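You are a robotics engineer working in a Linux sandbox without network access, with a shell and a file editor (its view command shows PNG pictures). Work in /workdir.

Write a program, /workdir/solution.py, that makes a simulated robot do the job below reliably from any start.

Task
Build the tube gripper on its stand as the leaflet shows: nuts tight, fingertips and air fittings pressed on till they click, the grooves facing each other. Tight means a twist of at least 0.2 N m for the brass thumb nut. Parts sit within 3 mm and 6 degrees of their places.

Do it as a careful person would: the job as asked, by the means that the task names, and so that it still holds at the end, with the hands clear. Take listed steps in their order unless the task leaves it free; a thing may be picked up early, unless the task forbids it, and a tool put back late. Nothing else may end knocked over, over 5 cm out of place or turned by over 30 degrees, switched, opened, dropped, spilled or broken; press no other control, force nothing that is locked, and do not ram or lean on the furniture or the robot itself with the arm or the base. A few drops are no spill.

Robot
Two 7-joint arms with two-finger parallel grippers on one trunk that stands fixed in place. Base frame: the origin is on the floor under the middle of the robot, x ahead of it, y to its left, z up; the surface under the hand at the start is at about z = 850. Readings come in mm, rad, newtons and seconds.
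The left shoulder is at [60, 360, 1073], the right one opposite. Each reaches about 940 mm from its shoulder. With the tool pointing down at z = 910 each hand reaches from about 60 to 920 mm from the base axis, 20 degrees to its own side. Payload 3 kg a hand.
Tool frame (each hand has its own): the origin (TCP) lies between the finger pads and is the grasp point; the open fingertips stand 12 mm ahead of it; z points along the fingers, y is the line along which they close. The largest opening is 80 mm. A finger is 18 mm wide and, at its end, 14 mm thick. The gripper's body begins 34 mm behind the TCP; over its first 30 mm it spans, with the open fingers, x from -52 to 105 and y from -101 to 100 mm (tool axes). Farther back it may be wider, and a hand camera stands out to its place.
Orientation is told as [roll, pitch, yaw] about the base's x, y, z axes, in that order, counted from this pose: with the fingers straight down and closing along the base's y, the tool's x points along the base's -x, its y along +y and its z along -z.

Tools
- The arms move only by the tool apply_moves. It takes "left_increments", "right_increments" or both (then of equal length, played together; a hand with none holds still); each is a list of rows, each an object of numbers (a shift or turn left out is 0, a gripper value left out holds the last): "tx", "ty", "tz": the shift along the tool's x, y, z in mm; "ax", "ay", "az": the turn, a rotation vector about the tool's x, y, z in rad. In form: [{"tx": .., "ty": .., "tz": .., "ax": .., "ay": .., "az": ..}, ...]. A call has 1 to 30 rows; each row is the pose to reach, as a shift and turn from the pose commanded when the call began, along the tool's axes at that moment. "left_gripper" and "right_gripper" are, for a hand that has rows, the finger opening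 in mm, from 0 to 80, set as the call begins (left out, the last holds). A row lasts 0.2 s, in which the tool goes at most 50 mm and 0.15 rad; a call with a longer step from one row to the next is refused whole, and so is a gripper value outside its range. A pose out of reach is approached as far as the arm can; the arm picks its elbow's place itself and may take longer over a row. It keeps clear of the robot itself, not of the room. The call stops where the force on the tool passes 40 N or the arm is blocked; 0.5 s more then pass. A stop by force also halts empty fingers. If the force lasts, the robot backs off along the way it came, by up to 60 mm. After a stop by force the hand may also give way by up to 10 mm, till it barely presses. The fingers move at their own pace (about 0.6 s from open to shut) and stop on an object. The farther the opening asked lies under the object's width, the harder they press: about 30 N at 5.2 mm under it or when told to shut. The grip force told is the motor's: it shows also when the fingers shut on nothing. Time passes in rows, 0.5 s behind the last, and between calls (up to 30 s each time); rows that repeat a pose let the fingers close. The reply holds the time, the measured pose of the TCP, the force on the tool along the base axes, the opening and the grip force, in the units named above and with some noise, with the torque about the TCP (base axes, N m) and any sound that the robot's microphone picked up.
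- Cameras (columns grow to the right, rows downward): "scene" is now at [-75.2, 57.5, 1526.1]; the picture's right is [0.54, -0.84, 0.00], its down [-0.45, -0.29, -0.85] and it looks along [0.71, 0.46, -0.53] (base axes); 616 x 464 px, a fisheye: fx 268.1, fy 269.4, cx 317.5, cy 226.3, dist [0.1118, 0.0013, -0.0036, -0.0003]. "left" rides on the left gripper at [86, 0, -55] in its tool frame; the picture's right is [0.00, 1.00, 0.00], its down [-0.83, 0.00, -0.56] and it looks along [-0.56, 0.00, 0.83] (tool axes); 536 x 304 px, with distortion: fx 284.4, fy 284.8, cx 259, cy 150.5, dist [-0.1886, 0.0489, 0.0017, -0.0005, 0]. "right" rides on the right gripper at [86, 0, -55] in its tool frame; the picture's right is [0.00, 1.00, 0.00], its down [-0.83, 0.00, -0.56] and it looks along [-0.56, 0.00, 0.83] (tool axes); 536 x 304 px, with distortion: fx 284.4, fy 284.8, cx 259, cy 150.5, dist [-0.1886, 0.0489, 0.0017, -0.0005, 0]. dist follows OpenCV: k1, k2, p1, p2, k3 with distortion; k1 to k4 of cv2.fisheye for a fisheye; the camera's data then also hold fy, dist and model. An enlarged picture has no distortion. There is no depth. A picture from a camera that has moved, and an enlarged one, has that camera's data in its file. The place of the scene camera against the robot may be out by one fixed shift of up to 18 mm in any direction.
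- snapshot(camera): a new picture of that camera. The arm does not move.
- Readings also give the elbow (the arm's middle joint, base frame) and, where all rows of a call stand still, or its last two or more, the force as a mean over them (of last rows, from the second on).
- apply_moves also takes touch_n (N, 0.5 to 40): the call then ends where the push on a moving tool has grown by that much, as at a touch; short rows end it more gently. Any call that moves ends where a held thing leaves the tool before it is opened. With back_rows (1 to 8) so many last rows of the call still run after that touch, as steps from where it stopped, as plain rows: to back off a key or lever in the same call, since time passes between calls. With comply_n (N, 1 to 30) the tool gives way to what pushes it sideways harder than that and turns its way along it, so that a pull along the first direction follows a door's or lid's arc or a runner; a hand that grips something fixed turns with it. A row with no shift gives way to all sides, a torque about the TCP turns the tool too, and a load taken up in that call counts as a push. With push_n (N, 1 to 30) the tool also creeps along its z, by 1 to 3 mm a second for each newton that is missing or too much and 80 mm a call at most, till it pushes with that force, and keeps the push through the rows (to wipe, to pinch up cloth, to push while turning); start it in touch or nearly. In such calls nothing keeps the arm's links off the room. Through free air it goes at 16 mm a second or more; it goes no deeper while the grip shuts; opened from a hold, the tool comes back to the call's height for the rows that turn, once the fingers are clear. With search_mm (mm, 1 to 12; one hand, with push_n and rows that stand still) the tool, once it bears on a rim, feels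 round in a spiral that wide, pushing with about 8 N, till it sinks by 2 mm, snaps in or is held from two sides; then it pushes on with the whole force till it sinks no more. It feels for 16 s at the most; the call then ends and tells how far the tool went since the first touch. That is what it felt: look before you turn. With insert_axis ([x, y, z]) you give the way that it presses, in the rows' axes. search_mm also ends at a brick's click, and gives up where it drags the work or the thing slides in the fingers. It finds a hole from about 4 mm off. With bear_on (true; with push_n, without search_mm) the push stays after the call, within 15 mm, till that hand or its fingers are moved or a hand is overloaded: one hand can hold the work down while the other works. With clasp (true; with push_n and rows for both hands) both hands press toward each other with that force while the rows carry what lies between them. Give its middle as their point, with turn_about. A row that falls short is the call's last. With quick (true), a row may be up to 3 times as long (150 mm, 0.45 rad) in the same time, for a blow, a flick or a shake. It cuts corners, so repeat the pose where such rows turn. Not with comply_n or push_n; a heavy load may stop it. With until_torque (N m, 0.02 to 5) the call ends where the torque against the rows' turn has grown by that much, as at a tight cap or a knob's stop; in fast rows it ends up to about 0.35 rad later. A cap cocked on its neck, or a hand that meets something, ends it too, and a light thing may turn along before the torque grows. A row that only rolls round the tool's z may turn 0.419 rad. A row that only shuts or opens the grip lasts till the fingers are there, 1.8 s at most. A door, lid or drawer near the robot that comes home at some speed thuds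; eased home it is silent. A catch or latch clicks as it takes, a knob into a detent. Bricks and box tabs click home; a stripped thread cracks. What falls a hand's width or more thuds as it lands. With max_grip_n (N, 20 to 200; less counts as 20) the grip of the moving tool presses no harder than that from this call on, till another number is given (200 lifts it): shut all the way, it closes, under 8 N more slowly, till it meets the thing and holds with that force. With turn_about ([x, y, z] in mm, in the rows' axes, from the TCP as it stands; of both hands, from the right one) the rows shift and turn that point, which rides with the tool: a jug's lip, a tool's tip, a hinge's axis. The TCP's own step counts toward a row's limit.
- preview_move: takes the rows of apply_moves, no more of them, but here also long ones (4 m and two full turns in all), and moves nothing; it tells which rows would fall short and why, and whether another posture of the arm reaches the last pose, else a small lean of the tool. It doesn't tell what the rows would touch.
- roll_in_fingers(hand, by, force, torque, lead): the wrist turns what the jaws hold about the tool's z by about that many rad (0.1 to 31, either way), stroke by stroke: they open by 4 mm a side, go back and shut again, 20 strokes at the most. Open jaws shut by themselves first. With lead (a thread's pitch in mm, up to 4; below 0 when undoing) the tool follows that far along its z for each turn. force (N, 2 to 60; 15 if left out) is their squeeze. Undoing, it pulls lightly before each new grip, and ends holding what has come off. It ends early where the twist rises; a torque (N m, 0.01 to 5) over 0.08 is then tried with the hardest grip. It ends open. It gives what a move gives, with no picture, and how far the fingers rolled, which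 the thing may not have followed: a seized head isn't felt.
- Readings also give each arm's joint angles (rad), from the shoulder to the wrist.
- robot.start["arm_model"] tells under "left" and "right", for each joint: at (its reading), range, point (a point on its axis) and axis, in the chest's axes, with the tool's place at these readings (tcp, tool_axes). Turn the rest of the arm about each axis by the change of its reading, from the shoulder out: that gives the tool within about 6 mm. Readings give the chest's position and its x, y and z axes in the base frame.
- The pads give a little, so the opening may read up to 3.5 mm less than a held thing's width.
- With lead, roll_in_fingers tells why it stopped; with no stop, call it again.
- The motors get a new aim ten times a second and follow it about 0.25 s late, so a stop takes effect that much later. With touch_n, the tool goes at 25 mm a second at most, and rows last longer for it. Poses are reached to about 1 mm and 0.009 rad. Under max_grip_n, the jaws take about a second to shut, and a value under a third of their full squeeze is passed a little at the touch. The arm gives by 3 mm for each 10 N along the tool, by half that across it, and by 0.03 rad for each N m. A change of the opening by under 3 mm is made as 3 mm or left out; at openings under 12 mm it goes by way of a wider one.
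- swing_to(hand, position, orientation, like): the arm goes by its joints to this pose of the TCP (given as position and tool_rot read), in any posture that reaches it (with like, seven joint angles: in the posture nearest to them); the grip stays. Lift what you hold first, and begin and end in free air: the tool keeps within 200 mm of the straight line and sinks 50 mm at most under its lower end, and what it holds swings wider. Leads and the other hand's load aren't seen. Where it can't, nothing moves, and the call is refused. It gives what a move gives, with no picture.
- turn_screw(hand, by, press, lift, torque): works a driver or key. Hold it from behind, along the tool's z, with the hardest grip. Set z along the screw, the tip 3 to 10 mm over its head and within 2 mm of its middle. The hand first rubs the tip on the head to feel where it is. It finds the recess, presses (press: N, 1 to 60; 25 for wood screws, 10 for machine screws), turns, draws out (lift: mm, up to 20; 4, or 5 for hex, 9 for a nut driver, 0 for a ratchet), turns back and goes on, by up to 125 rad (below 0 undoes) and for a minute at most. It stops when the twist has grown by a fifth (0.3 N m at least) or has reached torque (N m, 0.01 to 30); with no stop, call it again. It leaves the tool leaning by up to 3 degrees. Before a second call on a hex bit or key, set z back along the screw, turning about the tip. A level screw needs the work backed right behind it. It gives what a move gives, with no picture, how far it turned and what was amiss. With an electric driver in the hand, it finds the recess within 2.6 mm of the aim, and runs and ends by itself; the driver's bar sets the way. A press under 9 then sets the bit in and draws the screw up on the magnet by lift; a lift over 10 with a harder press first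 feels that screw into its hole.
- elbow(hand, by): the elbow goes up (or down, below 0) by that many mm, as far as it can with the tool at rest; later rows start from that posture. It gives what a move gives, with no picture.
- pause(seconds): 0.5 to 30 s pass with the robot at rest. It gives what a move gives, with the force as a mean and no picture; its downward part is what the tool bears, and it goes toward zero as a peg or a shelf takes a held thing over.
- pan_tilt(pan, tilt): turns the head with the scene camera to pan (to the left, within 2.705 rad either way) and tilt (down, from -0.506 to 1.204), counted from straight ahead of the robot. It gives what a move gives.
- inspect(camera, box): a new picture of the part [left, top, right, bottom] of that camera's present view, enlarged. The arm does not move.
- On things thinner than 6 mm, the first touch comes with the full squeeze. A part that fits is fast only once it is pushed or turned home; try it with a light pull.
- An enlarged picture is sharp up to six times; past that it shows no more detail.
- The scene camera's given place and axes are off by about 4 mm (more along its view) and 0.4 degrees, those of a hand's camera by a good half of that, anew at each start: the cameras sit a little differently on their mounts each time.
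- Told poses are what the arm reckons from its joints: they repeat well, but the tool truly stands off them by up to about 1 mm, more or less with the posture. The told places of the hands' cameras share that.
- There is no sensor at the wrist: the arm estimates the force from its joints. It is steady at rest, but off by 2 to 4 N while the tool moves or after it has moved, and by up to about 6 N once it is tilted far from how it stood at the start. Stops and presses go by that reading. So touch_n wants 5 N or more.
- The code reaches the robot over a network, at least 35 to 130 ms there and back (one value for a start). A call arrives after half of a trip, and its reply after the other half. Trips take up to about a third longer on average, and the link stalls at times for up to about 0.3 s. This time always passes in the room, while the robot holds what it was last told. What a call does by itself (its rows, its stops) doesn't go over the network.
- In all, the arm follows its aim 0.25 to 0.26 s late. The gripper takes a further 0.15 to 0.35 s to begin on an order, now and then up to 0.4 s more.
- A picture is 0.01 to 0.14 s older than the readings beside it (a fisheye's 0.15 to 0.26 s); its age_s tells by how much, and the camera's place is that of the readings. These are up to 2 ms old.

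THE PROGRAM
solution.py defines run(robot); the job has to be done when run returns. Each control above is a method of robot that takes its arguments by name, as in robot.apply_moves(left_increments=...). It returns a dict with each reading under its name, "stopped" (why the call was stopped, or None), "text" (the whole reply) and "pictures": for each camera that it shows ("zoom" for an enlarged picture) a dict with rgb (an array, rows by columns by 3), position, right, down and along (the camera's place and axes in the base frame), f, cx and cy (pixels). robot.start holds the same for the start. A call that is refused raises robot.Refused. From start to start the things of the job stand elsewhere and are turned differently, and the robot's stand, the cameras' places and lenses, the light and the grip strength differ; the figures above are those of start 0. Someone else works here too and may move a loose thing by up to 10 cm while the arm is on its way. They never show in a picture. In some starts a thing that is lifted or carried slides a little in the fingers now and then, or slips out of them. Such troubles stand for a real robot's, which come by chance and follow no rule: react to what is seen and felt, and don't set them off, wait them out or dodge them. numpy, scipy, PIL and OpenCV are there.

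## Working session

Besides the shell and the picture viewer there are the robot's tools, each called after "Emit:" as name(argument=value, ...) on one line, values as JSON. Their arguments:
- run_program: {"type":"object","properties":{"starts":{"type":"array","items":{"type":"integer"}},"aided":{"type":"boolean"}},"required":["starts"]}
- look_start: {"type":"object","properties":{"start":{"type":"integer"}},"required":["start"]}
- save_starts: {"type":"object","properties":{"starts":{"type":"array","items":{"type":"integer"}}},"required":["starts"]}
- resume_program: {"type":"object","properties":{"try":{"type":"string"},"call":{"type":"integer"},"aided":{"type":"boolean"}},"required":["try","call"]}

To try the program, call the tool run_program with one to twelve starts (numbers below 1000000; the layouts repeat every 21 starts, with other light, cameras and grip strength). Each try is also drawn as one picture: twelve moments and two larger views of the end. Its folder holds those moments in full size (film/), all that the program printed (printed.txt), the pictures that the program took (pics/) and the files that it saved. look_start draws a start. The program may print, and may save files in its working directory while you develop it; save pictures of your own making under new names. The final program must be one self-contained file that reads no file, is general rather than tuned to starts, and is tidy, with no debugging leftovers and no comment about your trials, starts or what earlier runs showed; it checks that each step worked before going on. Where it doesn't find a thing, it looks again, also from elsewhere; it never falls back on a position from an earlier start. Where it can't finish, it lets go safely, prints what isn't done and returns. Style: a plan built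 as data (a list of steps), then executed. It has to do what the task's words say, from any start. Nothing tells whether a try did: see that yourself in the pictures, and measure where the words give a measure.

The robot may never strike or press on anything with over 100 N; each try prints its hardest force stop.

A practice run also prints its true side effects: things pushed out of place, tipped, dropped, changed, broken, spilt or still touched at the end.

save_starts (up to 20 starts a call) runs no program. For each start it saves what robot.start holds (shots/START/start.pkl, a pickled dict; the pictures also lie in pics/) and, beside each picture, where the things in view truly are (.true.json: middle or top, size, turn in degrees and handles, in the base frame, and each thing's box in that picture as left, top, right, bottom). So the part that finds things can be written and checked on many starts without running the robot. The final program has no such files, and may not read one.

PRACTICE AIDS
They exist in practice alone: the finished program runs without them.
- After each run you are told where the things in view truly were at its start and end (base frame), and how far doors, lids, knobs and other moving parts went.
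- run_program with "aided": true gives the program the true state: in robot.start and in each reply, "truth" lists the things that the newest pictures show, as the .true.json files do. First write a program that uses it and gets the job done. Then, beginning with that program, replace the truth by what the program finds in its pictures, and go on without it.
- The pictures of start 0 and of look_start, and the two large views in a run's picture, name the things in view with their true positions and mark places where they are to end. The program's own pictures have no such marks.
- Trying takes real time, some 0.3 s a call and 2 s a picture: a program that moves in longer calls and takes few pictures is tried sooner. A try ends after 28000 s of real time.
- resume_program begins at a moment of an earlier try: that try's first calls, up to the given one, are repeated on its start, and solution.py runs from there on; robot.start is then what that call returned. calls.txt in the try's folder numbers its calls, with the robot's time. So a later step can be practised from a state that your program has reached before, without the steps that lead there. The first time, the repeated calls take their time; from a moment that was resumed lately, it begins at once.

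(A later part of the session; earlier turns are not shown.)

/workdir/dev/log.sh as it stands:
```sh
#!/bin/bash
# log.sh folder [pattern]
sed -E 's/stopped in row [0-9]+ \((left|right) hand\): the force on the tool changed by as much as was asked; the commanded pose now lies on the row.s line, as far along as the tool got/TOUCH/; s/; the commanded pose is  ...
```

```bash
cd /workdir; cat src/60_terrain.py src/62_kinds.py src/64_planner.py
```

```text
# ---------------------------------------------------------------- what is in the hand's way

SPARE = 10.0  # by how much the jaws open wider than the part
FINGER = skin([((-9, 9), (0, 14 + SPARE / 2), (-6, 12)), ((-10.5, 10.5), (0, 25 + SPARE / 2), (-34, -15))], 6.5)
FINGERS = np.vstack([FINGER, FINGER * (1, -1, 1)])
SPREAD = np.repeat([Y_AXIS, -Y_AXIS], len(FINGER), 0) / 2
HAND = skin([((-19, 19), (-101, 101), (-60, -34)), ((-25, 25), (-101, 101), (-105, -62)), ((-52, -28), (-15, 15), (-83, -47)),
             ((76, 96), (-15, 15), (-84, -51)), ((96, 110), (-15, 15), (-84, -66)), ((30, 76), (-15, 15), (-100, -73)),
             ((-44, 44), (-44, 44), (-190, -110))], 19)
NOTHING = np.zeros((0, 3))
TIGHT, ROOMY, WIDE = 1.5, 5.0, 20.0  # clearances in mm


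class Terrain:
    """Heights over the bench: the known shapes are the ground, and seen points stand for everything else."""

    CELL, CORNER, SIZE = 1.5, np.array([200, -800]), np.array([600, 1200])

    def __init__(self):
        self.points, self.colours = NOTHING, NOTHING
        self.build([])

    def cells(self, points):
        cells = np.clip((points[..., :2] - self.CORNER) / self.CELL + 0.5, 0, self.SIZE - 1).astype(int)
        return cells[..., 0], cells[..., 1]

    def spread(self, heights, margin):
        size = 2 * round(margin / self.CELL) + 1
        return cv2.dilate(heights, cv2.getStructuringElement(cv2.MORPH_ELLIPSE if 3 < size < 20 else cv2.MORPH_RECT, (size, size)))

    def build(self, things):
        """Make the ground from pairs of shape and pose."""
        self.ground, self.maps = np.full(self.SIZE, TABLE, np.float32), {}
        pieces = [put(pose, piece) for shape, pose in things for piece in shape.pieces]
        for corners in sorted(pieces, key=lambda corners: corners[:, 2].max()):
            outline = cv2.convexHull(np.int32((corners[:, 1::-1] - self.CORNER[::-1]) / self.CELL * 16))
            cv2.fillConvexPoly(self.ground, outline, float(corners[:, 2].max()), shift=4)

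    def forget(self, which):
        self.points, self.colours, self.maps = self.points[~which], self.colours[~which], {}

    def add(self, points, colours):
        inside = ((points[:, :2] > self.CORNER) & (points[:, :2] < self.CORNER + self.CELL * self.SIZE)).all(1)
        self.points, self.colours, self.maps = np.vstack([self.points, points[inside]]), np.vstack([self.colours, colours[inside]]), {}

    def rises(self):
        """How high each point stands over the ground about it."""
        return self.points[:, 2] - self.spread(self.ground, 4.5)[self.cells(self.points)]

    def loose(self):
        """Which of the points are neither on the ground nor on the gripper that is being built."""
        rises = self.rises()
        return rises > np.where(self.points[:, 2] - rises > BOARD + 25, 100, 5)

    def heights(self, margin=0):
        """The highest thing within the margin of each cell; gaps between seen edges count as filled."""
        if not self.maps:
            points = self.points[self.loose()]
            seen = np.full(self.SIZE, TABLE, np.float32)
            np.maximum.at(seen, self.cells(points), points[:, 2])
            tall = np.where(seen > TABLE + 66, seen, np.float32(TABLE))
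            filled = [-self.spread(-self.spread(layer, gap), gap) for layer, gap in ((seen, 7), (tall, 30))]
            self.maps[0] = np.maximum(self.ground, self.spread(np.maximum(*filled), 1.5))
        if margin not in self.maps:
            self.maps[margin] = self.spread(self.maps[0], margin)
        return self.maps[margin]

    def above(self, points, margin):
        """How far the lowest of each set of points is above all that lies within the margin."""
        return (points[..., 2] - self.heights(margin)[self.cells(points)]).min(-1, initial=np.inf)

    def headroom(self, tools, widths, margin, load=NOTHING):
        """How far the hand, open for parts of these widths, could sink from each pose and still keep the margin."""
        result = np.zeros(len(tools))
        for first in range(0, len(tools), 200):
            some = slice(first, first + 200)
            poses, fingers = tools[some], FINGERS + np.broadcast_to(widths, len(tools))[some, None, None] * SPREAD
            groups = (fingers, margin), (load, margin), (HAND, margin + 7)
            result[some] = np.min([self.above(put(poses, points), room) - room / 2 for points, room in groups], 0)
        return result

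    def under(self, point, height):
        """The point at that height over the ground under this one."""
        return np.append(point[:2], self.ground[self.cells(point)] + height)

    def levels(self, spot, radius):
        """The heights of the ground about the spot, the widest first."""
        heights, counts = np.unique(self.ground[self.cells(spot + np.vstack([circle(8) * radius, circle(8) * radius / 3]))], return_counts=True)
        return heights[np.argsort(-counts)[:3]]

    def candidates(self, kind, among):
        """Spots where some of those seen points have the colour and the height of that kind of part."""
        rises = self.rises()
        alike = np.any([coloured(self.colours, name) for name in kind.colours.split()], 0)
        points = self.points[among & alike & (rises > kind.heights[0]) & (rises < kind.heights[1])]
        points = points[np.unique(np.round(points / 2.5), axis=0, return_index=True)[1]]
        spots, radius = [], kind.shape.radius
        while len(points):
            counts = cKDTree(points[:, :2]).query_ball_point(points[:, :2], radius, return_length=True)
            if counts.max() < radius / 6:
                break
            group = norm(points[:, :2] - points[counts.argmax(), :2], axis=1) <= radius
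            spots.append(np.percentile(points[group], (3, 97), axis=0).mean(0))
            points = points[~group]
        return spots

    def open_ways(self, corners, length, goal):
        """Shifts along the ground for a thing with these corners: first those that take it into the open and towards the goal."""
        ways = circle(16)
        cells = self.cells(corners + length * ways[:, None, None] * np.array([0.2, 0.5, 1])[:, None, None])
        steps = [np.clip(np.abs(self.heights(margin)[cells] - corners[:, 2].min()) - 2, 0, 6) for margin in (0, 0, ROOMY, WIDE)]
        return length * ways[np.argsort(np.mean(steps, (0, 2, 3)) - 0.4 * ways @ unit(goal - corners.mean(0)))]

    def free_spots(self, near, radius):
        """Level places with room round them, the best first."""
        heights = self.heights()
        level = self.spread(heights, 1.5) + self.spread(-heights, 1.5) < 1
        room = cv2.distanceTransform(np.uint8(level & (heights < BOARD + 1)), cv2.DIST_L2, 5) * self.CELL
        spots = near + np.array(list(product(range(-30, 300, 10), range(-300, 301, 10), [0])))
        spots[:, 2], room = heights[self.cells(spots)], room[self.cells(spots)]
        cost = norm(spots[:, :2] - near[:2], axis=1) / 100 + np.maximum(radius + 50 - room, 0) / 8 + np.where(room > radius + 10, 0, np.inf)
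        while np.isfinite(cost.min()):
            spot = spots[cost.argmin()]
            yield spot
            cost[norm(spots - spot, axis=1) < 110] = np.inf
# ---------------------------------------------------------------- the kinds of part

def round_the_clock(count):
    return spin(Z_AXIS, np.arange(count) * 2 * np.pi / count)


def with_up(direction):
    """A turn that makes this direction of a part point up."""
    return tipped_to(np.eye(4), unit(direction), Z_AXIS) if unit(direction)[2] > -0.999 else spin(Y_AXIS, np.pi)


def depth_in(points, solids):
    """How deep each point lies in the solids; below 0 outside."""
    return np.max([-(points @ planes[:, :3].T + planes[:, 3]).max(-1) for planes in solids], 0)


@dataclass
class Pinch:
    """A way to hold a part: closing along that direction through that point, which lies at one of the spots (x, z) of the pads."""
    point: tuple
    closing: np.ndarray
    width: float
    drawback: float = 0
    spots: tuple = ((0, 2), (0, 6), (0, 9), (-4, 5), (4, 5), (-4, 9), (4, 9))


@dataclass
class Kind:
    name: str
    shape: Shape
    colours: str  # of its most telling edges
    heights: tuple  # between which most of those stand above the ground
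    pinches: tuple = ()
    rests: tuple = (Z_AXIS,)  # its directions that may point up when it is put down
    tilt: float = 0  # let go at this tilt, it still settles on such a rest
    lean: float = 0.02  # the most that the hand may lean when it sets the part in its place
    entry: float = 0  # how far it goes onto or into its place
    proud: float = 0  # how far short of its place it stops till it is made fast
    round: bool = False

    @cached_property
    def turns(self):
        """The ways in which it may be found lying."""
        if len(self.rests) == 1 and not self.round:
            return round_the_clock(72)
        if self.round:
            ups = [(np.sin(angle), 0, np.cos(angle)) for angle in np.radians(np.arange(0, 181, 15))]
        else:
            ups = [up for up in product((-1, -0.41, 0, 0.41, 1), repeat=3) if np.abs(up).max() == 1 and (0 in up or np.abs(up).min() == 1)]
        return np.concatenate([round_the_clock(36) @ with_up(up) for up in ups])

    @cached_property
    def grasps(self):
        """The hand's poses on the part, the widths there, and their drawbacks."""
        grasps = []
        for pinch in self.pinches:
            hand = np.vstack([FINGERS + (pinch.width + 4) * SPREAD, HAND[norm(HAND, axis=1) < 2 * self.shape.radius + 15]])
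            for (x, z), side in product(pinch.spots, (1,) if self.round and not pinch.closing[2] else (1, -1)):
                y, across = side * pinch.closing, np.roll(pinch.closing, 1)
                turns = from_axes(across, y, np.cross(across, y), pinch.point) @ spin(Y_AXIS, np.radians(np.arange(0, 360, 5)))
                tools = turns @ frame((-x, 0, -z))
                free = [depth_in(put(tool, hand), self.shape.solids).max() < -1.2 for tool in tools]
                grasps += [(tool, pinch.width, pinch.drawback + (x / 8) ** 2 + ((z - 2) / 10) ** 2) for tool in tools[free]]
        return tuple(map(np.array, zip(*grasps)))

    def alike(self, pose):
        """The poses that look the same as this one."""
        if not self.round:
            return pose[None]
        return pose @ spin(Z_AXIS, heading(pose[2, :2]) if abs(pose[2, 2]) < 0.995 else 0) @ round_the_clock(24)

    def resting(self, turns, spot):
        """The part in these turns, with its middle over the spot and its lowest corner on it."""
        poses = turns.copy()
        poses[..., :3, 3] += spot - put(turns, self.shape.middle)
        poses[..., 2, 3] += spot[2] - put(poses, self.shape.corners)[..., 2].min(-1)
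        return poses

    def top(self, pose):
        """The point over the middle of the part at that pose, level with its highest corner."""
        return np.append(put(pose, self.shape.middle)[:2], put(pose, self.shape.corners)[:, 2].max())

    def behind(self, pose, way):
        """The point from which fingertips can push the part at that pose along the way."""
        middle = put(pose, self.shape.middle)
        spots = middle - 0.2 * (self.top(pose) - middle) - np.outer(np.arange(self.shape.radius + 20), unit(way))
        return spots[depth_in(put(inv(pose), spots), self.shape.solids) > -19][-1]

    def recognise(self, views, spot, span, floors, thorough):
        """The best fit of the part, lying on one of the floors within span of the spot; if not thorough, only on its rests."""
        shape = self.shape
        searches = [(round_the_clock(1 if self.round and up[2] else 36) @ with_up(up), 2) for up in self.rests] + [(self.turns, 7)] * thorough
        guesses = np.concatenate([likely_poses(shape, self.resting(turns, np.append(spot[:2], floor)), view, span, count)
                                  for (turns, count), floor, view in product(searches, floors, views[:1 + thorough])])
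        options = dict(reaches=np.array([2.5, 1.8, 1.2, 0.8, 0.6]) * max(1, shape.radius / 30), play=0.4 + shape.radius / 100)
        fit = best_fit(shape, guesses, views, **options)
        if thorough:
            own = fit.pose[:3, :3].T
            fit = best_fit(shape, nudged(shape, fit.pose, 1.5 * own, [*0.15 * own, *np.pi * own]), views, **options)
        return fit


BOARD_SHAPE = board_shape()
STAND = Kind("service stand", stand_shape(), "dark", (10, 32))
BODY = Kind("gripper body", body_shape(), "metal", (30, 70), [Pinch((0, 16, 32), Y_AXIS, 42.5)], entry=13.5)
FINGER_KIND = Kind("finger", finger_shape(), "metal", (7, 58),
                   [Pinch((5, 0, 30), Y_AXIS, 18), Pinch((5, 0, 33), X_AXIS, 10, 0.5), Pinch((10, 0, 10), Y_AXIS, 18, 4, ((0, 9),))],
                   (Z_AXIS, Y_AXIS, -Y_AXIS), tilt=0.18, entry=20.2)
NUT = Kind("thumb nut", nut_shape(), "yellow", (8, 19), [Pinch((0, 0, 12), Y_AXIS, 25.2), Pinch((0, 0, 9), Y_AXIS, 25.2, 1)],
           (Z_AXIS, X_AXIS), tilt=0.35, entry=11.2, proud=6.3, round=True)
TIP = Kind("fingertip", tip_shape(), "orange", (8, 26),
           [Pinch((0, 0, 13), Y_AXIS, 20), Pinch((0, 0, 12), X_AXIS, 19.2, 0.8), Pinch((2, 0, 11), Z_AXIS, 22, 0.5)],
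           (*np.eye(3), -X_AXIS, -Y_AXIS), tilt=0.35, entry=12, proud=4.5)
BY_THE_EDGE = (0, 9), (-7, 9), (7, 9)  # spots of the pads for a rod that lies close to something
FITTING = Kind("air fitting", fitting_shape(), "blue yellow", (3, 30),
               [Pinch((0, 0, 18), Y_AXIS, 14), Pinch((0, 0, 20.5), Y_AXIS, 14, 0.3), Pinch((0, 0, 12), Y_AXIS, 14, 2, BY_THE_EDGE),
                Pinch((0, 0, 14), Z_AXIS, 28, 3, BY_THE_EDGE), Pinch((0, 0, 4), Y_AXIS, 8, 4, BY_THE_EDGE)],
               (X_AXIS, Z_AXIS), lean=1.3, entry=10, proud=3, round=True)
SENSOR = Kind("jaw sensor", sensor_shape(), "yellow", (5, 47),
              [Pinch((0, 0, 32), Y_AXIS, 13.7), Pinch((0, 0, 14), Y_AXIS, 12, 2, BY_THE_EDGE), Pinch((0, 0, 21.5), Z_AXIS, 43, 3, BY_THE_EDGE)],
              (Z_AXIS, X_AXIS), lean=1.3, entry=15, round=True)
# ---------------------------------------------------------------- choosing hands, grasps and ways

STEEPEST = 1.0  # the most that a hand ever leans, rad
REGRASP = 4.0  # the drawback of putting a part down on the way


@dataclass
class Move:
    """An arm takes the part at source with that grasp and width, and brings it to target: its place if final, else a rest."""
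    arm: Arm
    source: np.ndarray
    grasp: np.ndarray
    width: float
    target: np.ndarray
    final: bool


def strain(arm, tools, terrain):
    """How awkward each of these poses is for the arm: more so if it is like one that failed, and infinitely if it cannot be reached."""
    keys = np.round(np.hstack([tools[:, :3, 3] / 12, tools[:, :3, 1:3].reshape(-1, 6) * 14]))
    _, distinct, same = np.unique(keys, axis=0, return_index=True, return_inverse=True)
    angles, room = arm.chain.solve(tools[distinct])
    room = np.minimum(room, (np.minimum(angles - arm.chain.low, arm.chain.high - angles)[:, [3, 5, 6]] - (0.08, 0.35, 0.15)).min(1))
    possible = (room > 0.05) & (terrain.above(arm.chain.wrist(angles), 45) > 62)
    doubt = sum(2 * np.exp(-np.square((tools - miss)[:, :3] / (0.5, 0.5, 0.5, 80)).sum((1, 2))) for miss in arm.misses)
    twist = 2 * np.maximum(np.abs(angles[:, 4]) - 1.2, 0) + 0.1 * np.abs(angles[:, 6])
    return np.where(possible, 5 * np.maximum(0.35 - room, 0) + twist, np.inf)[same] + doubt


def hand_costs(arms, terrain, kind, poses, lean, skew):
    """The drawback of each arm holding the part at each pose with each grasp; lean and skew limit the slope of the hand and its jaws."""
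    grasps, widths, _ = kind.grasps
    slant = np.arccos(np.clip(-poses[:, 2, :3] @ grasps[:, :3, 2].T, -1, 1))
    slope = np.abs(poses[:, 2, :3] @ grasps[:, :3, 1].T)
    pose, grasp = np.nonzero((slant < lean) & (slope < skew))
    free = terrain.headroom(poses[pose] @ grasps[grasp], widths[grasp], TIGHT) > 0
    pose, grasp = pose[free], grasp[free]
    tools = poses[pose] @ grasps[grasp]
    cramped = np.clip(-terrain.headroom(tools, widths[grasp], ROOMY) / 4, 0, 1.5)
    costs = np.full((len(arms),) + slant.shape, np.inf, np.float32)
    for cost, arm in zip(costs, arms):
        if len(tools):
            cost[pose, grasp] = strain(arm, tools, terrain) + cramped + slant[pose, grasp] ** 2 + 3 * slope[pose, grasp]
    return costs


def take_costs(arms, terrain, kind, pose):
    return hand_costs(arms, terrain, kind, kind.alike(pose), STEEPEST, 0.5)


def seat_costs(arms, terrain, kind, place):
    return hand_costs(arms, terrain, kind, moved(kind.alike(place), kind.proud * Z_AXIS), kind.lean, 0.05)


def rests_at(kind, spot):
    """The part's ways to rest on the spot: for each, the poses that look like it and the poses from which it settles into it."""
    for up in kind.rests:
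        upright = kind.round and abs(up[2]) > 0.5
        tilts = frame(turn=[side * kind.tilt * axis for axis in np.eye(3) for side in (-1, 1) if abs(axis @ up) < 0.5])[:4 * (kind.tilt > 0)]
        for turn in round_the_clock(1 if upright else 8) @ with_up(up):
            turns = kind.alike(turn)[::2 if upright else 12]
            yield kind.resting(turns, spot), kind.resting((turns[:, None] @ tilts).reshape(-1, 4, 4), spot)


def choose_move(arms, terrain, kind, pose, place, spots, early):
    """The first move of the easiest way to bring the part to its place, by way of rests on one of the spots if need be, or if it is early."""
    sources, places = kind.alike(pose), kind.alike(place)
    takes = take_costs(arms, terrain, kind, pose)
    seats = seat_costs(arms, terrain, kind, place)
    own, direct = kind.grasps[2], seats + (np.inf if early else 0)
    targets, onward = places, direct
    while (takes.min(1) + onward.min(1) + own).min() > (REGRASP + 2 if targets is places else 100):
        spot = next(spots, None)
        if spot is None or np.isinf(takes.min()):
            return None
        rests = list(rests_at(kind, spot))
        targets = np.concatenate([places] + [poses for rest in rests for poses in rest])
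        state = np.concatenate([np.full(len(poses), index) for index, rest in enumerate(rests) for poses in rest])
        tilted = np.concatenate([np.full(len(poses), index == 1) for rest in rests for index, poses in enumerate(rest)])
        costs = hand_costs(arms, terrain, kind, targets[len(places):], STEEPEST, 0.05)
        onward = direct
        for _ in range(4):
            value = np.full(len(rests), np.inf)
            np.minimum.at(value, state[~tilted], (costs[:, ~tilted] + (np.minimum(onward.min(1), seats.min(1)) + own)[:, None]).min((0, 2)))
            onward = np.concatenate([direct, costs + np.float32(value[state] + REGRASP + 0.3 * tilted)[:, None]], 1)
    total = takes.min(1) + onward.min(1) + own
    arm, grasp = np.unravel_index(total.argmin(), total.shape)
    target = onward[arm, :, grasp].argmin()
    return Move(arms[arm], sources[takes[arm, :, grasp].argmin()], kind.grasps[0][grasp], kind.grasps[1][grasp], targets[target], target < len(places))


def crossing(start, end, winding):
    """Poses from start to end, with the hand's lean and its turn about the vertical each changing evenly."""
    level = [tipped_to(pose, Z_AXIS, -Z_AXIS) for pose in (start, end)]
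    leans = [turn_of(pose @ inv(flat)) for pose, flat in zip((start, end), level)]
    turn = turn_of(level[1] @ inv(level[0]))[2]
    turn -= winding * 2 * np.pi * np.sign(turn)
    count = int(max(norm(end[:3, 3] - start[:3, 3]) / 20, np.hypot(turn, norm(leans[1] - leans[0])) / 0.12)) + 2
    poses = frame(turn=np.linspace(*leans, count)) @ spin(Z_AXIS, np.linspace(0, turn, count)) @ level[0]
    poses[:, :3, 3] = np.linspace(start[:3, 3], end[:3, 3], count)
    return poses


def find_route(arm, terrain, start, end, load):
    """The poses by which the hand gets from above start to above end, clear of all things; None if the arm cannot follow them."""
    ramp = -30.0 * np.maximum(np.abs(np.arange(-12, 13)) - 1, 0)
    stretched = arm.chain.solve(start[None])[1][0] < 0
    for margin, winding in product((WIDE, ROOMY), (0, 1)):
        poses = crossing(start, end, winding)
        lowest = put(poses, np.vstack([HAND, FINGERS, load]))[..., 2].min(1)
        room = np.minimum(terrain.headroom(poses, 80, margin, load), lowest - BOARD - 35)
        room = np.minimum(room, terrain.above(arm.chain.wrist(arm.chain.solve(poses)[0]), 45) - 70)
        needed = ndimage.grey_dilation(poses[:, 2, 3] - np.minimum(room, 0), structure=ramp, mode="nearest")
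        poses[:, 2, 3] = np.minimum(np.maximum.accumulate(needed), np.maximum.accumulate(needed[::-1])[::-1])
        angles, room = arm.chain.solve(poses)
        excused = stretched & (norm(poses[:, :3, 3] - start[:3, 3], axis=1) < 80)
        if (excused | (room >= 0)).all() and np.abs(np.diff(angles, axis=0)).max() < 0.6:
            return poses


def leaning(pitches):
    """Turns of the hand all round the clock at each of these pitches, and the pitch of each."""
    turns = round_the_clock(24) @ spin(Y_AXIS, np.array(pitches))[:, None] @ from_reading((0, 0, 0), (0, 0, 0))
    return turns.reshape(-1, 4, 4), np.repeat(pitches, 24)


def choose_touch(arms, terrain, spot, axis, way):
    """The arm and the pose of its hand that put the fingertips on the spot, astride the axis, and can go on along the way; None if none can."""
    tools, pitches = leaning((0, 0.2, -0.2, 0.35, -0.35, 0.5, -0.5))
    tools[:, :3, 3] = spot - 12 * tools[:, :3, 2] + 9 * np.sign(tools[:, 2:3, 0].round(2)) * tools[:, :3, 0]
    tight, roomy = (np.minimum(*(terrain.headroom(poses, 0, margin) for poses in (tools, moved(tools, way)))) for margin in (0, ROOMY))
    own = np.where(tight > 0, np.clip(-roomy / 4, 0, 1.5), np.inf) + 2 * np.abs(pitches) + 4 * np.abs(tools[:, :3, 1] @ axis)
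    costs = np.array([own + strain(arm, tools, terrain) + norm(arm.pose - tools, axis=(1, 2)) / 300 for arm in arms])
    arm, tool = np.unravel_index(costs.argmin(), costs.shape)
    if np.isfinite(costs.min()):
        return arms[arm], tools[tool]


def viewpoints(arm, terrain, spot, radius, distance, margin):
    """Two poses from which the arm's camera sees the spot from well apart; None if it has no such poses."""
    tools, pitches = leaning((0.3, 0.1, -0.1, -0.35))
    along = (tools @ CAMERA)[:, :3, 2]
    tools[:, :3, 3] = spot - distance * along - (tools @ CAMERA)[:, :3, 3]
    rays = spot - np.arange(1.2 * radius, distance, 4)[:, None] * along[:, None]
    cost = strain(arm, tools, terrain) + np.where(terrain.headroom(tools, 80, margin) > 0, 0, np.inf)
    cost += 3 * (terrain.above(rays, ROOMY) < 0) + np.abs(pitches - 0.1)
    pairs = cost + 1.5 * cost[:, None] + 6 * np.maximum(0.9 - np.arccos(np.clip(along @ along.T, -1, 1)), 0)
    if pairs.min() < 14:
        return tools[list(np.unravel_index(pairs.argmin(), pairs.shape))]
```

```bash
cd /workdir; cat src/70_scout.py; ls runs/028_start21 runs/028_start21/film
```

```text
# ---------------------------------------------------------------- getting about and looking

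class Stuck(Exception):
    """The job cannot go on."""


class Blocked(Stuck):
    """An arm did not get where it was sent."""


class Astray(Exception):
    """The part is not where it should be; the argument is where it was last."""


def on_board(pose):
    """The pose set level on the board."""
    return frame((*pose[:2, 3], BOARD), heading(pose[:2, 0]) * Z_AXIS)


def check_hold(arm):
    if not arm.holding:
        raise Astray(arm.pose[:3, 3])


class Workplace:
    """The two arms and what they know of the bench; built is the stand with all that is on it, and work is its pose."""

    def __init__(self, robot):
        self.robot, self.terrain = robot, Terrain()
        self.arms = [Arm(robot, "left"), Arm(robot, "right")]
        self.board, self.work, self.built = None, None, STAND.shape
        self.scans, self.surveys, self.work_lost = [], 0, True

    @property
    def front(self):
        """The part of the bench between the robot and the board, where both arms reach well."""
        return put(self.board, (-205, 0, 0)) * (1, 0, 1)

    def free_spots(self, kind):
        return islice(self.terrain.free_spots(self.front, kind.shape.radius), 3)

    def park(self, arm):
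        if not arm.at(arm.home, 30):
            self.cross(arm, arm.home)

    def travel(self, arm, target, load=NOTHING, jaws=None):
        """Bring the hand, with the load's points in it, down on the target, while the other arm keeps out of the way."""
        for other in self.arms:
            if other is not arm:
                self.park(other)
        self.cross(arm, target, load, jaws)

    def cross(self, arm, target, load=NOTHING, jaws=None):
        """Go to the target directly or, failing that, by way of the arm's home."""
        for stations in ([target], [arm.home, target]):
            if all(self.hop(arm, station, load, jaws) for station in stations):
                return
            say('by way of home')  # dev
        arm.misses += [target] * 3
        raise Blocked("found no clear way for the arm")

    def hop(self, arm, target, load, jaws):
        """Go up, across and down to the target; tells whether the hand got there."""
        arm.unlock()
        route = find_route(arm, self.terrain, arm.pose, target, load)
        if route is None:
            return False
        for leg, options in ((route[:1], {}), (route[1:], {}), (target[None], {"touch_n": 15})):
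            stopped = None if len(leg) == 1 and arm.at(leg[0], 3) else arm.follow(leg, 25, jaws=jaws, **options)
            if len(load):
                check_hold(arm)
            wrist = arm.chain.wrist(arm.joints[None])[0] + (target - arm.pose)[:3, 3]
            if stopped or not arm.at(leg[-1], 8) or (len(leg) > 1 and self.terrain.above(wrist, 45) < 75):
                say('HOP', stopped, (arm.pose - leg[-1])[:3, 3], turn_of(inv(arm.pose) @ leg[-1]), arm.joints, arm.chain.solve(leg[-1:])[0][0])  # dev
                return False
        if jaws is not None and abs(arm.gap - jaws) > 2:
            arm.jaws(jaws)
        if target is arm.home:
            arm.swing(arm.home)
        return True

    def map_ground(self, built=None):
        """Make the terrain's ground of the board and the work, as it is built by now unless told otherwise."""
        self.terrain.build([thing for thing in ((BOARD_SHAPE, self.board), (built or self.built, self.work)) if thing[1] is not None])

    def look(self, arm, point, radius):
        """A picture of a loose part, which the work may hide in places."""
        view = arm.look(point, radius)
        if self.work is not None:
            view.blinds += self.built.solids_at(self.work)
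        return view

    def scan(self, arm, targets, base, lowest=0):
        """Map what is round each target (point, radius) from the hand's pose and two more, base mm off; gives each target's views."""
        post = arm.pose
        shots = [[arm.look(*target) for target in targets]]
        for way in (CAMERA[:3, 0], 0.8 * CAMERA[:3, 1]):
            shift = base * post[:3, :3] @ way
            within_reach = arm.chain.solve(moved(post, shift)[None])[1][0] >= 0
            arm.follow([moved(post, shift if within_reach else shift * (-1, -1, 0))])
            shots.append([arm.look(*target) for target in targets])
        for views in zip(*shots):
            height = views[0].eye[2] - TABLE
            points, colours = cloud_of(views, 0.45 * height, 3 * height)
            self.terrain.add(points[points[:, 2] > lowest], colours[points[:, 2] > lowest])
        return list(zip(*shots))

    def rescan(self, arm, spot, radius, base):
        """Replace what is known of the low things round the spot."""
        old = len(self.terrain.points)
        views = self.scan(arm, [(spot, radius)], base)[0]
        points = self.terrain.points
        stale = (np.arange(len(points)) < old) & (points[:, 2] < TABLE + 80) & (norm(points[:, :2] - spot[:2], axis=1) < 1.5 * radius)
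        stale[stale] = np.all([view.shows(points[stale]) for view in views], 0)
        self.terrain.forget(stale)
        self.scans.append(views)

    def prepare(self):
        for arm in self.arms:
            arm.swing(arm.home)
        for arm in self.arms:
            for turn in (0.5, -0.5, 0):
                if arm.calibrate():
                    break
                arm.follow([arm.home @ spin(Z_AXIS, turn)])
        self.board = self.spot_board()
        self.survey()
        self.find_work()

    def spot_board(self):
        """The kit's board, roughly, as the head's camera sees it."""
        for pan in (0.15, -0.15, 0.45):
            self.robot.pan_tilt(pan=pan, tilt=0.66)
            view = View(self.robot.inspect(camera="scene", box=[188, 126, 448, 326])["pictures"]["zoom"])
            grey = np.median(view.image, axis=(0, 1))
            green = ndimage.binary_opening(coloured(view.image * grey.mean() / grey, "green"), iterations=2)
            labels = ndimage.label(ndimage.binary_dilation(green, iterations=14))[0] * green
            if green.any():
                patch = np.argwhere(labels == np.bincount(labels[green]).argmax())[:, ::-1]
                corners = cv2.boxPoints(cv2.minAreaRect(np.float32(view.on_level(patch, BOARD)[:, :2])))
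                short, long = sorted(np.diff(corners[:3], axis=0), key=norm)
                say('board', corners.mean(0), norm(short), norm(long))  # dev
                if abs(norm(short) - 250) < 50 and abs(norm(long) - 620) < 60:
                    across = long * np.sign(long[1])
                    return frame((*corners.mean(0), BOARD), (heading(across) - np.pi / 2) * Z_AXIS)
        raise Stuck("did not find the kit's board")

    def survey(self):
        """Map the whole bench round the board, each time from somewhat other places."""
        self.terrain.forget(np.ones(len(self.terrain.points), bool))
        views, aside = [], (0, 70, -70)[self.surveys % 3]
        self.surveys += 1
        for y, x, slant in ((520, -350, -0.3), (170, -350, -0.3), (110, -200, 0.1), (320, -200, 0.1),
                            (-520, -350, -0.3), (-170, -350, -0.3), (-110, -200, 0.1), (-320, -200, 0.1)):
            arm, post = self.arms[int(y < 0)], from_reading((0, 0, 0), (0, slant, 0))
            post[:3, 3] = put(self.board, (x, y + aside, 345)) - put(post, CAMERA[:3, 3])
            while strain(arm, post[None], self.terrain)[0] > 1 and post[0, 3] > 350:
                post[:3, 3] += 20 * unit(arm.home[:3, 3] - post[:3, 3])
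            with suppress(Blocked):
                self.travel(arm, post, jaws=80)
                if slant < 0:
                    self.scan(arm, [(put(self.board, (0, y, 0)), 500)], 60, TABLE + 45)
                else:
                    targets = [(put(self.board, (x, y, 0)), radius) for x, radius in ((-130, 115), (90, 150))]
                    views += [some[0] for some in self.scan(arm, targets, 60)]
        if not views:
            raise Stuck("could not look over the bench")
        self.scans = [views]
        self.board = refine(BOARD_SHAPE, self.board, views, (20, 20, 0.01, 1e-4, 1e-4, 0.1), (25, 18, 12, 8, 5, 3, 2, 1.5)).pose
        self.map_ground()
        say('survey', self.board[:3, 3], np.degrees(heading(self.board[:3, 0])), len(self.terrain.points))  # dev
        keep('terrain', self)  # dev

    def points_on(self, shape, pose, within):
        """Which of the seen points lie on the shape at that pose."""
        near = norm(self.terrain.points - put(pose, shape.middle), axis=1) < shape.radius + within
        near[near] = depth_in(put(inv(pose), self.terrain.points[near]), shape.solids) > -within
        return near

    def likely_spots(self, kind):
        """Where the latest pictures seem to show a part of that kind, with the merit of each."""
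        ranked, radius, points, loose = [], kind.shape.radius, self.terrain.points, self.terrain.loose()
        for spot in self.terrain.candidates(kind, (np.abs(put(inv(self.board), points)[:, :2]) < (360, 540)).all(1)):
            ring = spot + 0.6 * radius * circle(4)
            scans = [[view for view in views if view.shows(ring).sum() > 2] for views in self.scans]
            if any(scans):
                views = [views for views in scans if views][-1][:3]
                fit = kind.recognise(views, spot, 0.7 * radius + 3, self.terrain.levels(spot, radius)[:1], False)
                middle = put(fit.pose, kind.shape.middle)
                about = loose & (norm(points[:, :2] - middle[:2], axis=1) < 1.3 * radius)
                alone = (self.points_on(kind.shape, fit.pose, 6)[about].sum() + 1) / (about.sum() + 1)
                ranked.append((fit.share * fit.hue * (0.4 + 0.6 * alone), middle if fit.share * fit.hue > 0.45 else spot))
        say('likely', kind.name, [(round(float(m), 2), p[:2].round().tolist()) for m, p in sorted(ranked, key=lambda e: -e[0])[:4]])  # dev
        return ranked

    def approach(self, spot, radius, distance, margin):
        """Bring the nearest arm that can see the spot to its first viewpoint; gives that arm and its second viewpoint, or None."""
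        for arm in sorted(self.arms, key=lambda arm: norm(arm.chain.shoulder - spot)):
            posts = viewpoints(arm, self.terrain, spot, radius, distance, margin)
            if posts is not None:
                self.travel(arm, posts[0], jaws=80)
                return arm, posts[1]
        say('no viewpoints', spot)  # dev
        return None, None

    def remap(self, spot):
        """Map the surroundings of the spot anew."""
        arm = self.approach(spot, 25, 340, 45)[0]
        if arm is not None:
            self.rescan(arm, spot, 150, 45)

    def examine(self, kind, spot):
        """Look closely at the spot from two sides and map it anew; the pose of the part of that kind there, or None."""
        shape, span = kind.shape, 0.3 * kind.shape.radius + 10
        arm, other_side = self.approach(spot, shape.radius, 175 + 1.3 * shape.radius, WIDE)
        if arm is None:
            return None
        views = [self.look(arm, spot, shape.radius + span)]
        self.rescan(arm, spot, shape.radius + 60, 25)
        self.travel(arm, other_side)
        views.append(self.look(arm, spot, shape.radius + span))
        floors = self.terrain.levels(spot, shape.radius)
        fit = kind.recognise(views, spot, span, floors, True)
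        show('examine ' + arm.side, kind, fit, views)  # dev
        built_in = self.work is not None and depth_in(put(inv(self.work) @ fit.pose, shape.middle), self.built.solids) > -3
        if fit.share * fit.hue < 0.55 or built_in:
            arm.misses.append(other_side)
            return None
        self.terrain.forget(self.points_on(shape, fit.pose, max(6, shape.radius / 7)))
        drop = min(floors - put(fit.pose, shape.corners)[:, 2].min(), key=abs)
        return moved(fit.pose, drop * (abs(drop) < 3.5) * Z_AXIS)

    def sightings(self, kind, hint):
        """Poses of loose parts of that kind: sought at the hint, then wherever pictures suggest one, then after a new survey."""
        def promise(merit, spot):
            return merit * (1.5 if hint is not None and norm(spot - hint) < 150 else 1) - 0.5 * sum(norm(spot - other) < 15 for other in tried)

        tried = []
        for attempt, least in enumerate((0.1, 0.0, -0.5)):
            if attempt:
                self.survey()
            for _ in range(5):
                options = [(1, hint)] if hint is not None and not tried else self.likely_spots(kind)
                merit, spot = max(options, key=lambda option: promise(*option), default=(-1, None))
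                if spot is None or promise(merit, spot) < least:
                    break
                tried.append(spot)
                pose = self.examine(kind, spot)
                if pose is not None:
                    yield pose
                elif merit > 0.5:
                    self.remap(spot)
        raise Stuck(f"found no {kind.name} that a hand could take")

    def find_work(self):
        """Find the stand, with all that is on it; till then, what was known of it counts as seen points."""
        hint = put(self.board if self.work is None else self.work, self.built.middle * (0, 0, 1))
        if self.work is not None:
            points = put(self.work, self.built.points)
            self.terrain.add(points, np.full_like(points, 255))
        self.work = None
        self.map_ground()
        self.work, self.work_lost = on_board(next(self.sightings(replace(STAND, shape=self.built), hint))), False
        self.map_ground()
runs/028_start21:
calls.txt
film
film.png
fits
log.txt
pics
printed.txt
solution.py
state
stuck_0772.png
terrain_0077.png
terrain_0648.png
terrain_0758.png

runs/028_start21/film:
00_0s.png
01_40s.png
02_86s.png
03_130s.png
04_188s.png
05_267s.png
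06_390s.png
07_546s.png
08_748s.png
09_876s.png
10_1029s.png
11_1179s.png
```

```bash
cd /workdir; sed -n '510,566p' runs/028_start21/calls.txt | cut -c1-260; ls runs/028_start21/pics | awk -F_ '$1>=545 && $1<=566'; ls runs/028_start21/fits | tail -20
```

```text
510 817.1 s inspect
511 823.3 s apply_moves
512 824.4 s apply_moves
513 824.5 s inspect
514 825.5 s apply_moves
515 826.5 s apply_moves
516 827.5 s apply_moves
517 829.2 s apply_moves
518 830.6 s apply_moves
519 832.2 s apply_moves
520 834.1 s apply_moves
521 836.3 s apply_moves
522 836.4 s inspect
523 836.4 s inspect
524 837.4 s apply_moves
525 837.5 s inspect
526 838.6 s apply_moves
527 838.6 s inspect
528 844.3 s apply_moves
529 845.1 s apply_moves
530 846.9 s apply_moves
531 847.0 s inspect
532 850.6 s apply_moves
533 853.4 s apply_moves
534 853.5 s inspect
535 854.6 s apply_moves
536 854.7 s inspect
537 855.9 s apply_moves
538 855.9 s inspect
539 859.6 s apply_moves
540 861.1 s apply_moves
541 861.1 s inspect
542 861.2 s inspect
543 862.2 s apply_moves
544 862.2 s inspect
545 863.2 s apply_moves
546 863.2 s inspect
547 867.8 s apply_moves
548 867.9 s inspect
549 875.9 s apply_moves
550 877.2 s apply_moves
551 877.2 s inspect
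552 878.3 s apply_moves
553 879.3 s apply_moves
554 880.2 s apply_moves
555 881.8 s apply_moves
556 883.4 s apply_moves
557 885.2 s apply_moves
558 889.2 s apply_moves
559 890.2 s apply_moves
560 895.1 s apply_moves
561 897.7 s apply_moves
562 899.6 s swing_to
563 900.7 s pause
564 905.7 s apply_moves
565 907.4 s apply_moves
566 908.5 s apply_moves
548_zoom.json
548_zoom.png
549_zoom.json
549_zoom.png
551_zoom.json
551_zoom.png
553_zoom.json
553_zoom.png
557_zoom.json
557_zoom.png
560_zoom.json
560_zoom.png
0510_examine.jpg
0510_examine.pkl
0513_pregrasp.jpg
0513_pregrasp.pkl
0531_examine.jpg
0531_examine.pkl
0548_examine.jpg
0548_examine.pkl
0551_pregrasp.jpg
0551_pregrasp.pkl
0574_examine.jpg
0574_examine.pkl
0659_examine.jpg
0659_examine.pkl
0673_examine.jpg
0673_examine.pkl
0690_examine.jpg
0690_examine.pkl
0772_examine.jpg
0772_examine.pkl
```

View /workdir/runs/028_start21/film/09_876s.png

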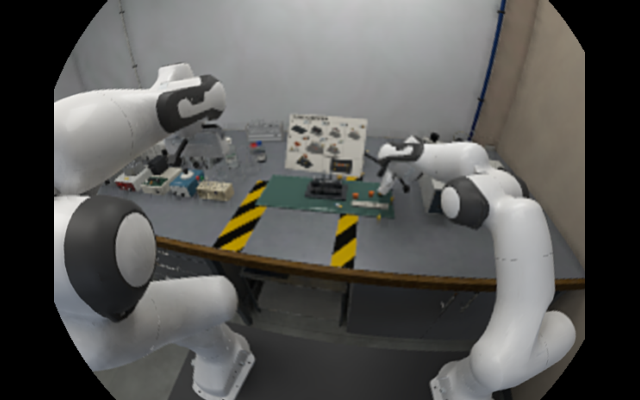

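```bash
cd /workdir; W=220 dev/log.sh 028_start21 | awk '$1<300' | grep -v likely | head -70; cat runs/028_start21/printed.txt | tail -5; cat dev/hooks.py
```

```text
 2 3s swung left [-0.19 -0.58 -0.08 2.3 -0.04 1.42 -0.25]
 4 6s swung right [-0.19 -0.58 -0.08 2.3 -0.04 1.42 -0.26]
 7 8s calibrate 0.87
 10 11s calibrate 0.85
 12 14s board [783.63 149.82] 258.34 617.41
 77 79s survey [773.53 152.49 859. ] 0.49 106327
 89 102s examine left 0.85 score 281 at [782.7 151.4 870.5] up [0.01 -0.02 1. ] low 854.5
 89 102s ===== thumb nut into the open
 99 130s examine left thumb nut 0.79 score 52 at [879.6 152.6 866. ] up [-0.01 -0.01 1. ] low 857.9
 99 130s future cost inf
 99 130s move left rest width 25.2 tcp in part [-2.1 0. 17.6] pick [-19. -15.] put [-20. -90.] to [569. 0. 851.] up [0. 0. 1.] cpu 38 mem 168
 102 137s pregrasp thumb nut 0.81 score 56 at [878.6 153.8 866.5] up [-0.01 -0.01 1. ] low 858.4 d [-1.02 1.16 -0.55] [0. 0.1 -0.1] deg
 107 143s descent None [0.53 0.1 -0.22] gap 25.2 25.2
 109 146s ASTRAY (array([776.72, 104.8 , 914.44]),)
 119 157s examine left thumb nut 0.16 score -30 col 0.02 at [786.4 111.1 886.2] up [0.48 -0.06 0.88] low 875.9 UNSURE
 136 179s examine left thumb nut 0.77 score 52 col 0.89 at [818.1 124.5 883.7] up [0. -0.01 1. ] low 875.6
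 136 179s future cost inf
 136 179s move left rest width 25.2 tcp in part [-0.5 0. 18. ] pick [-5. -0.] put [-5. -30.] to [569. 0. 851.] up [0. 0. 1.] cpu 48 mem 168
 140 189s pregrasp thumb nut 0.72 score 44 at [819. 124.8 882.5] up [-0.01 -0. 1. ] low 874.4 d [0.84 0.34 -0.35] [0.2 -0.1 -0.1] deg
 145 196s descent None [-0.32 0.14 0.01] gap 25.0 25.2
 149 202s in hand thumb nut 0.76 score 47 col 0.93 at [569.6 -0.1 873.4] up [0. 0.01 1. ] low 865.3 d [0.48 -0.3 -0.08] [0.3 0.2 0. ] deg
 152 206s future cost 0.02
 163 225s ===== body on the stand
 176 247s examine left gripper body 0.81 score 531 at [841.3 387.9 890.2] up [0. 0. 1.] low 857.0
 176 247s move left final width 42.5 tcp in part [-0. 16. 34.] pick [-0. -22.] put [0. -89.] to [779. 151. 876.] up [0. 0. 1.] cpu 56 mem 168
 179 255s pregrasp gripper body 0.75 score 367 at [841.5 388.5 890.5] up [-0.01 -0. 1. ] low 856.9 d [0.15 0.63 -1.71] [-0.1 0.5 -0.1] deg
 184 262s descent None [0.55 -0.04 0.19] gap 43.9 42.5
 188 268s work 0.78 score 104 at [780.6 153.1 873.5] up [-0. -0. 1.] low 859.7 d [-1.8 1.79 -0.01] [0. 0. 0.7] deg
 190 270s in hand gripper body 0.83 score 314 at [777.1 153. 946.1] up [0. 0. 1.] low 912.6 d [0.15 0.51 0.03] [-0.3 -0.1 -0.1] deg
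 190 270s room 22.35
 194 276s lower TOUCH [0.06 0.16 12.09] [-2.1, -0.1, -5.1]
 195 294s search [2.26 -0.64 -0.31] 
 198 298s work 0.85 score 144 at [781.2 151.8 872.1] up [0. 0. 1.] low 858.3 d [0.55 -1.22 -1.43] [-0. -0. -0.6] deg
 198 298s seat gripper body 0.79 score 408 at [778.8 152. 907.8] up [-0. -0. 1.] low 874.6 d [0.92 0.15 0.7 ] [0.1 0.2 -0.1] deg
 198 298s ===== right finger
 207 319s examine left finger 0.85 score 153 at [610.1 420.7 877.3] up [-0. 0. 1.] low 850.2
 207 319s move left final width 18 tcp in part [5. 0. 32.] pick [0. 100.] put [-0. -89.] to [794. 141. 921.] up [0. 0. 1.] cpu 72 mem 168
 210 332s pregrasp finger 0.85 score 93 at [610.3 420.7 877.4] up [0. 0. 1.] low 850.4 d [0.21 -0.04 -0.64] [0.2 0. -0.2] deg
 215 340s descent None [0.18 0.75 0.54] gap 17.4 18
 215 340s by way of home
 217 345s by way of home
 217 345s PUT BACK
 220 352s in hand finger 0.75 score 52 at [610.3 420.7 892.5] up [0. -0. 1.] low 865.5 d [0.18 0.73 -0.7 ] [0.3 -0.1 -0.1] deg
 233 369s examine left finger 0.86 score 155 at [609. 420.1 877.2] up [-0. 0. 1.] low 850.1
 233 369s move left final width 10 tcp in part [5. 0. 35.] pick [0. 9.] put [0. -179.] to [794. 141. 921.] up [0. 0. 1.] cpu 79 mem 173
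 236 380s pregrasp finger 0.86 score 149 at [608.6 420.2 877.4] up [-0. -0.01 1. ] low 850.2 d [-0.49 0.03 -0.61] [-0.1 -0.5 -0.2] deg
 241 387s descent None [0.13 -0.63 -0.26] gap 9.6 10
 243 390s ASTRAY (array([637.45, 356.81, 929.6 ]),)
 253 401s examine left finger 0.38 score -6 at [627.1 343.3 865.4] up [-0.04 0.96 0.27] low 849.0 UNSURE
 271 438s examine left finger 0.83 score 140 at [628.6 397.3 877.6] up [-0. -0. 1.] low 850.6
 271 438s move left final width 10 tcp in part [5. 0. 35.] pick [-0. -6.] put [0. -179.] to [794. 141. 921.] up [0. 0. 1.] cpu 101 mem 181
 274 448s pregrasp finger 0.87 score 153 at [628.4 397.5 877. ] up [-0. -0.01 1. ] low 849.8 d [-0.28 0.19 -1.04] [-0.2 -0.3 -0.1] deg
 279 455s descent None [0.14 -0.05 0.1 ] gap 9.6 10
 283 463s work 0.80 score 533 at [781.5 153.1 900. ] up [0. -0. 1.] low 859.1 d [0.32 1.27 0.82] [-0. 0. 0.1] deg
 285 465s in hand finger 0.86 score 145 at [795.1 114.7 977.7] up [-0. 0.01 1. ] low 950.6 d [-0.06 0.29 -0.22] [0.3 -0.8 -0. ] deg
 285 465s room 22.79
 289 471s lower None [0.55 -0.16 1.18] [-2.2, -0.2, 5.8]
 292 475s work 0.83 score 505 at [781.6 152.9 899.9] up [0. -0. 1.] low 859.0 d [0.12 -0.26 -0.09] [-0. -0. -0.] deg
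 292 475s seat finger 0.83 score 134 at [794.7 114. 949. ] up [0.01 -0. 1. ] low 921.9 d [0.11 -0.29 0.39] [-0.3 -0. 0.5] deg
 292 475s ===== left finger
Stopped: found no thumb nut that a hand could take
Not done: left thumb nut, right fingertip, left fingertip, right air fitting, left air fitting, right jaw sensor, left jaw sensor
# development hooks, appended to the program in development builds only
import pickle, time, os, sys, resource
np.set_printoptions(precision=2, suppress=True, linewidth=200)
cv2.setNumThreads(1)
DEV = dict(calls=0, time=0.0, truth={}, shots=0, t0=time.process_time())
SKIP = ()
LOG = sys.stdout if 'OFFLINE' in globals() else open('log.txt', 'w')
class Counted:
    def __init__(self, robot): self.real, self.start, self.Refused = robot, robot.start, robot.Refused
    def __getattr__(self, name):
        if name.startswith('__') or name == 'real': raise AttributeError(name)
        def call(**k):
            DEV['calls'] += 1
            r = getattr(self.real, name)(**k)
            DEV['time'] = r.get('time', DEV['time'])
            if r.get('truth'): DEV['truth'] = r['truth']
            for line in r.get('text', '').split('\n'):
                if line.startswith(('sound', 'heard', 'microphone')): say('SOUND', line, repr(r.get('heard')))
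            return r
        return call
    def __reduce__(self): return (type(None), ())
def say(*a):
    print('%4d %5.0fs' % (DEV['calls'], DEV['time']), *[round(float(x), 2) if isinstance(x, (float, np.floating)) else x for x in a], flush=True, file=LOG)
def overlay(shape, pose, v, size=300):
    P, _, sh = shape.outline(put(inv(pose), v.eye)); P = put(pose, P[sh]); u = v.pixels(P[v.shows(P)])
    im = np.clip(v.image, 0, 255).astype(np.uint8).copy()
    for a in u: cv2.circle(im, tuple(np.round(a * 16).astype(int).tolist()), 12, (255, 0, 255), -1, cv2.LINE_AA, 4)
    return np.ascontiguousarray(im[:304, :536][::-1, ::-1])
def show(what, kind, fit, views, prior=None):
    mid = put(fit.pose, kind.shape.middle)
    txt = '%s %s share %.2f score %.0f col %.2f at %s up %s low %.1f' % (what, kind.name, fit.share, fit.score, fit.colour, mid.round(1), fit.pose[2, :3], put(fit.pose, kind.shape.corners)[:, 2].min())
    if prior is not None: txt += ' d %s %s deg' % (mid - put(prior, kind.shape.middle), np.degrees(turn_of(fit.pose @ inv(prior))).round(1))
    say(txt + ('' if fit.sure else ' UNSURE'))
    os.makedirs('fits', exist_ok=True)
    ims = [cv2.copyMakeBorder(i, 0, 304 - i.shape[0], 0, 536 - i.shape[1], 0) for i in (overlay(kind.shape, fit.pose, v) for v in views)]
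    im = np.hstack(ims); cv2.putText(im, '%d %s %.2f' % (DEV['calls'], what, fit.share), (4, 16), 0, .55, (255, 255, 0), 1)
    cv2.imwrite('fits/%04d_%s.jpg' % (DEV['calls'], what.split()[0]), im[..., ::-1])
    if KEEP_VIEWS:
        small = [(v.pose, v.focal, v.centre, v.image, v.blinds) for v in views]
        pickle.dump((what, kind.name, fit.pose, prior, small, kind.shape if kind.name == STAND.name else None), open('fits/%04d_%s.pkl' % (DEV['calls'], what.split()[0]), 'wb'), protocol=4) if kind.name != STAND.name else None
KEEP_VIEWS = True
def show_move(kind, move):
    a, b = move.source @ move.grasp, move.target @ move.grasp
    ang = lambda T: np.degrees([np.arccos(min(1, -T[2, 2])) * np.sign(T[2, 0] + 1e-6), heading(-T[:3, 0])]).round()
    say('move', move.arm.side, 'final' if move.final else 'rest', 'width', move.width, 'tcp in part', move.grasp[:3, 3].round(1), 'pick', ang(a), 'put', ang(b), 'to', move.target[:3, 3].round(), 'up', move.target[2, :3],
        'cpu %.0f mem %d' % (time.process_time() - DEV['t0'], resource.getrusage(0).ru_maxrss / 1024))
def keep(name, job):
    H = job.terrain.heights(); im = cv2.applyColorMap(np.clip((H - 850) * 1.5, 0, 255).astype(np.uint8), cv2.COLORMAP_TURBO)[::-1, ::-1]
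    cv2.imwrite('%s_%04d.png' % (name, DEV['calls']), im)
def state_of(job):
    return dict(board=job.board, work=job.work, built=vars(job.built), surveys=job.surveys, points=job.terrain.points.astype(np.float32), colours=job.terrain.colours.astype(np.float32),
                scans=[[(v.pose, v.focal, v.centre, v.image, v.blinds) for v in vs] for vs in job.scans[:1] + job.scans[1:][-1:]],
                arms=[dict(chain=vars(a.chain), lens=a.lens, offset=a.offset, correction=a.correction, home=a.home, side=a.side, reading={k: v for k, v in a.reading.items() if k != 'pictures'}) for a in job.arms])
def view_from(t):
    v = View.__new__(View); v.pose, v.focal, v.centre, im, v.blinds = t; v.image = im; v.size = np.array(im.shape[1::-1]); return v
def job_from(S, robot):
    job = Job.__new__(Job); job.robot = robot; job.terrain = Terrain(); job.terrain.add(S['points'], S['colours'])
    job.board, job.work, job.surveys = S['board'], S['work'], S['surveys']; job.built = Shape(1); vars(job.built).update(S['built'])
    job.work_lost = False; job.scans = [[view_from(t) for t in vs] for vs in S['scans']]; job.arms = []
    for A in S['arms']:
        a = Arm.__new__(Arm); vars(a).update(A); a.clicked = False; a.misses = []; a.chain = Chain.__new__(Chain); vars(a.chain).update(A["chain"]); a.chain.low[3] = Chain.BENT_ELBOW; a.robot = robot; job.arms.append(a)
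    job.map_ground(); return job
def checkpoint(job, what, *a):
    if not CHECKPOINTS: return
    if what == 'nomove': a = ([s.place is a[0].place for s in PLAN].index(True), a[1])
    if what == 'over':
        step, move, held, home = a
        a = (PLAN.index(step), dict(vars(move), arm=job.arms.index(move.arm)), held, home)
    os.makedirs('state', exist_ok=True)
    pickle.dump((what, a, state_of(job)), open('state/%04d_%s.pkl' % (DEV['calls'], what), 'wb'))
CHECKPOINTS = True
def dev_do(job, step):
    try: job.do(step)
    except Stuck as e:
        say('FAILED', step.name, e); print('FAILED', step.name, e); checkpoint(job, 'stuck'); job.clear_off()
```

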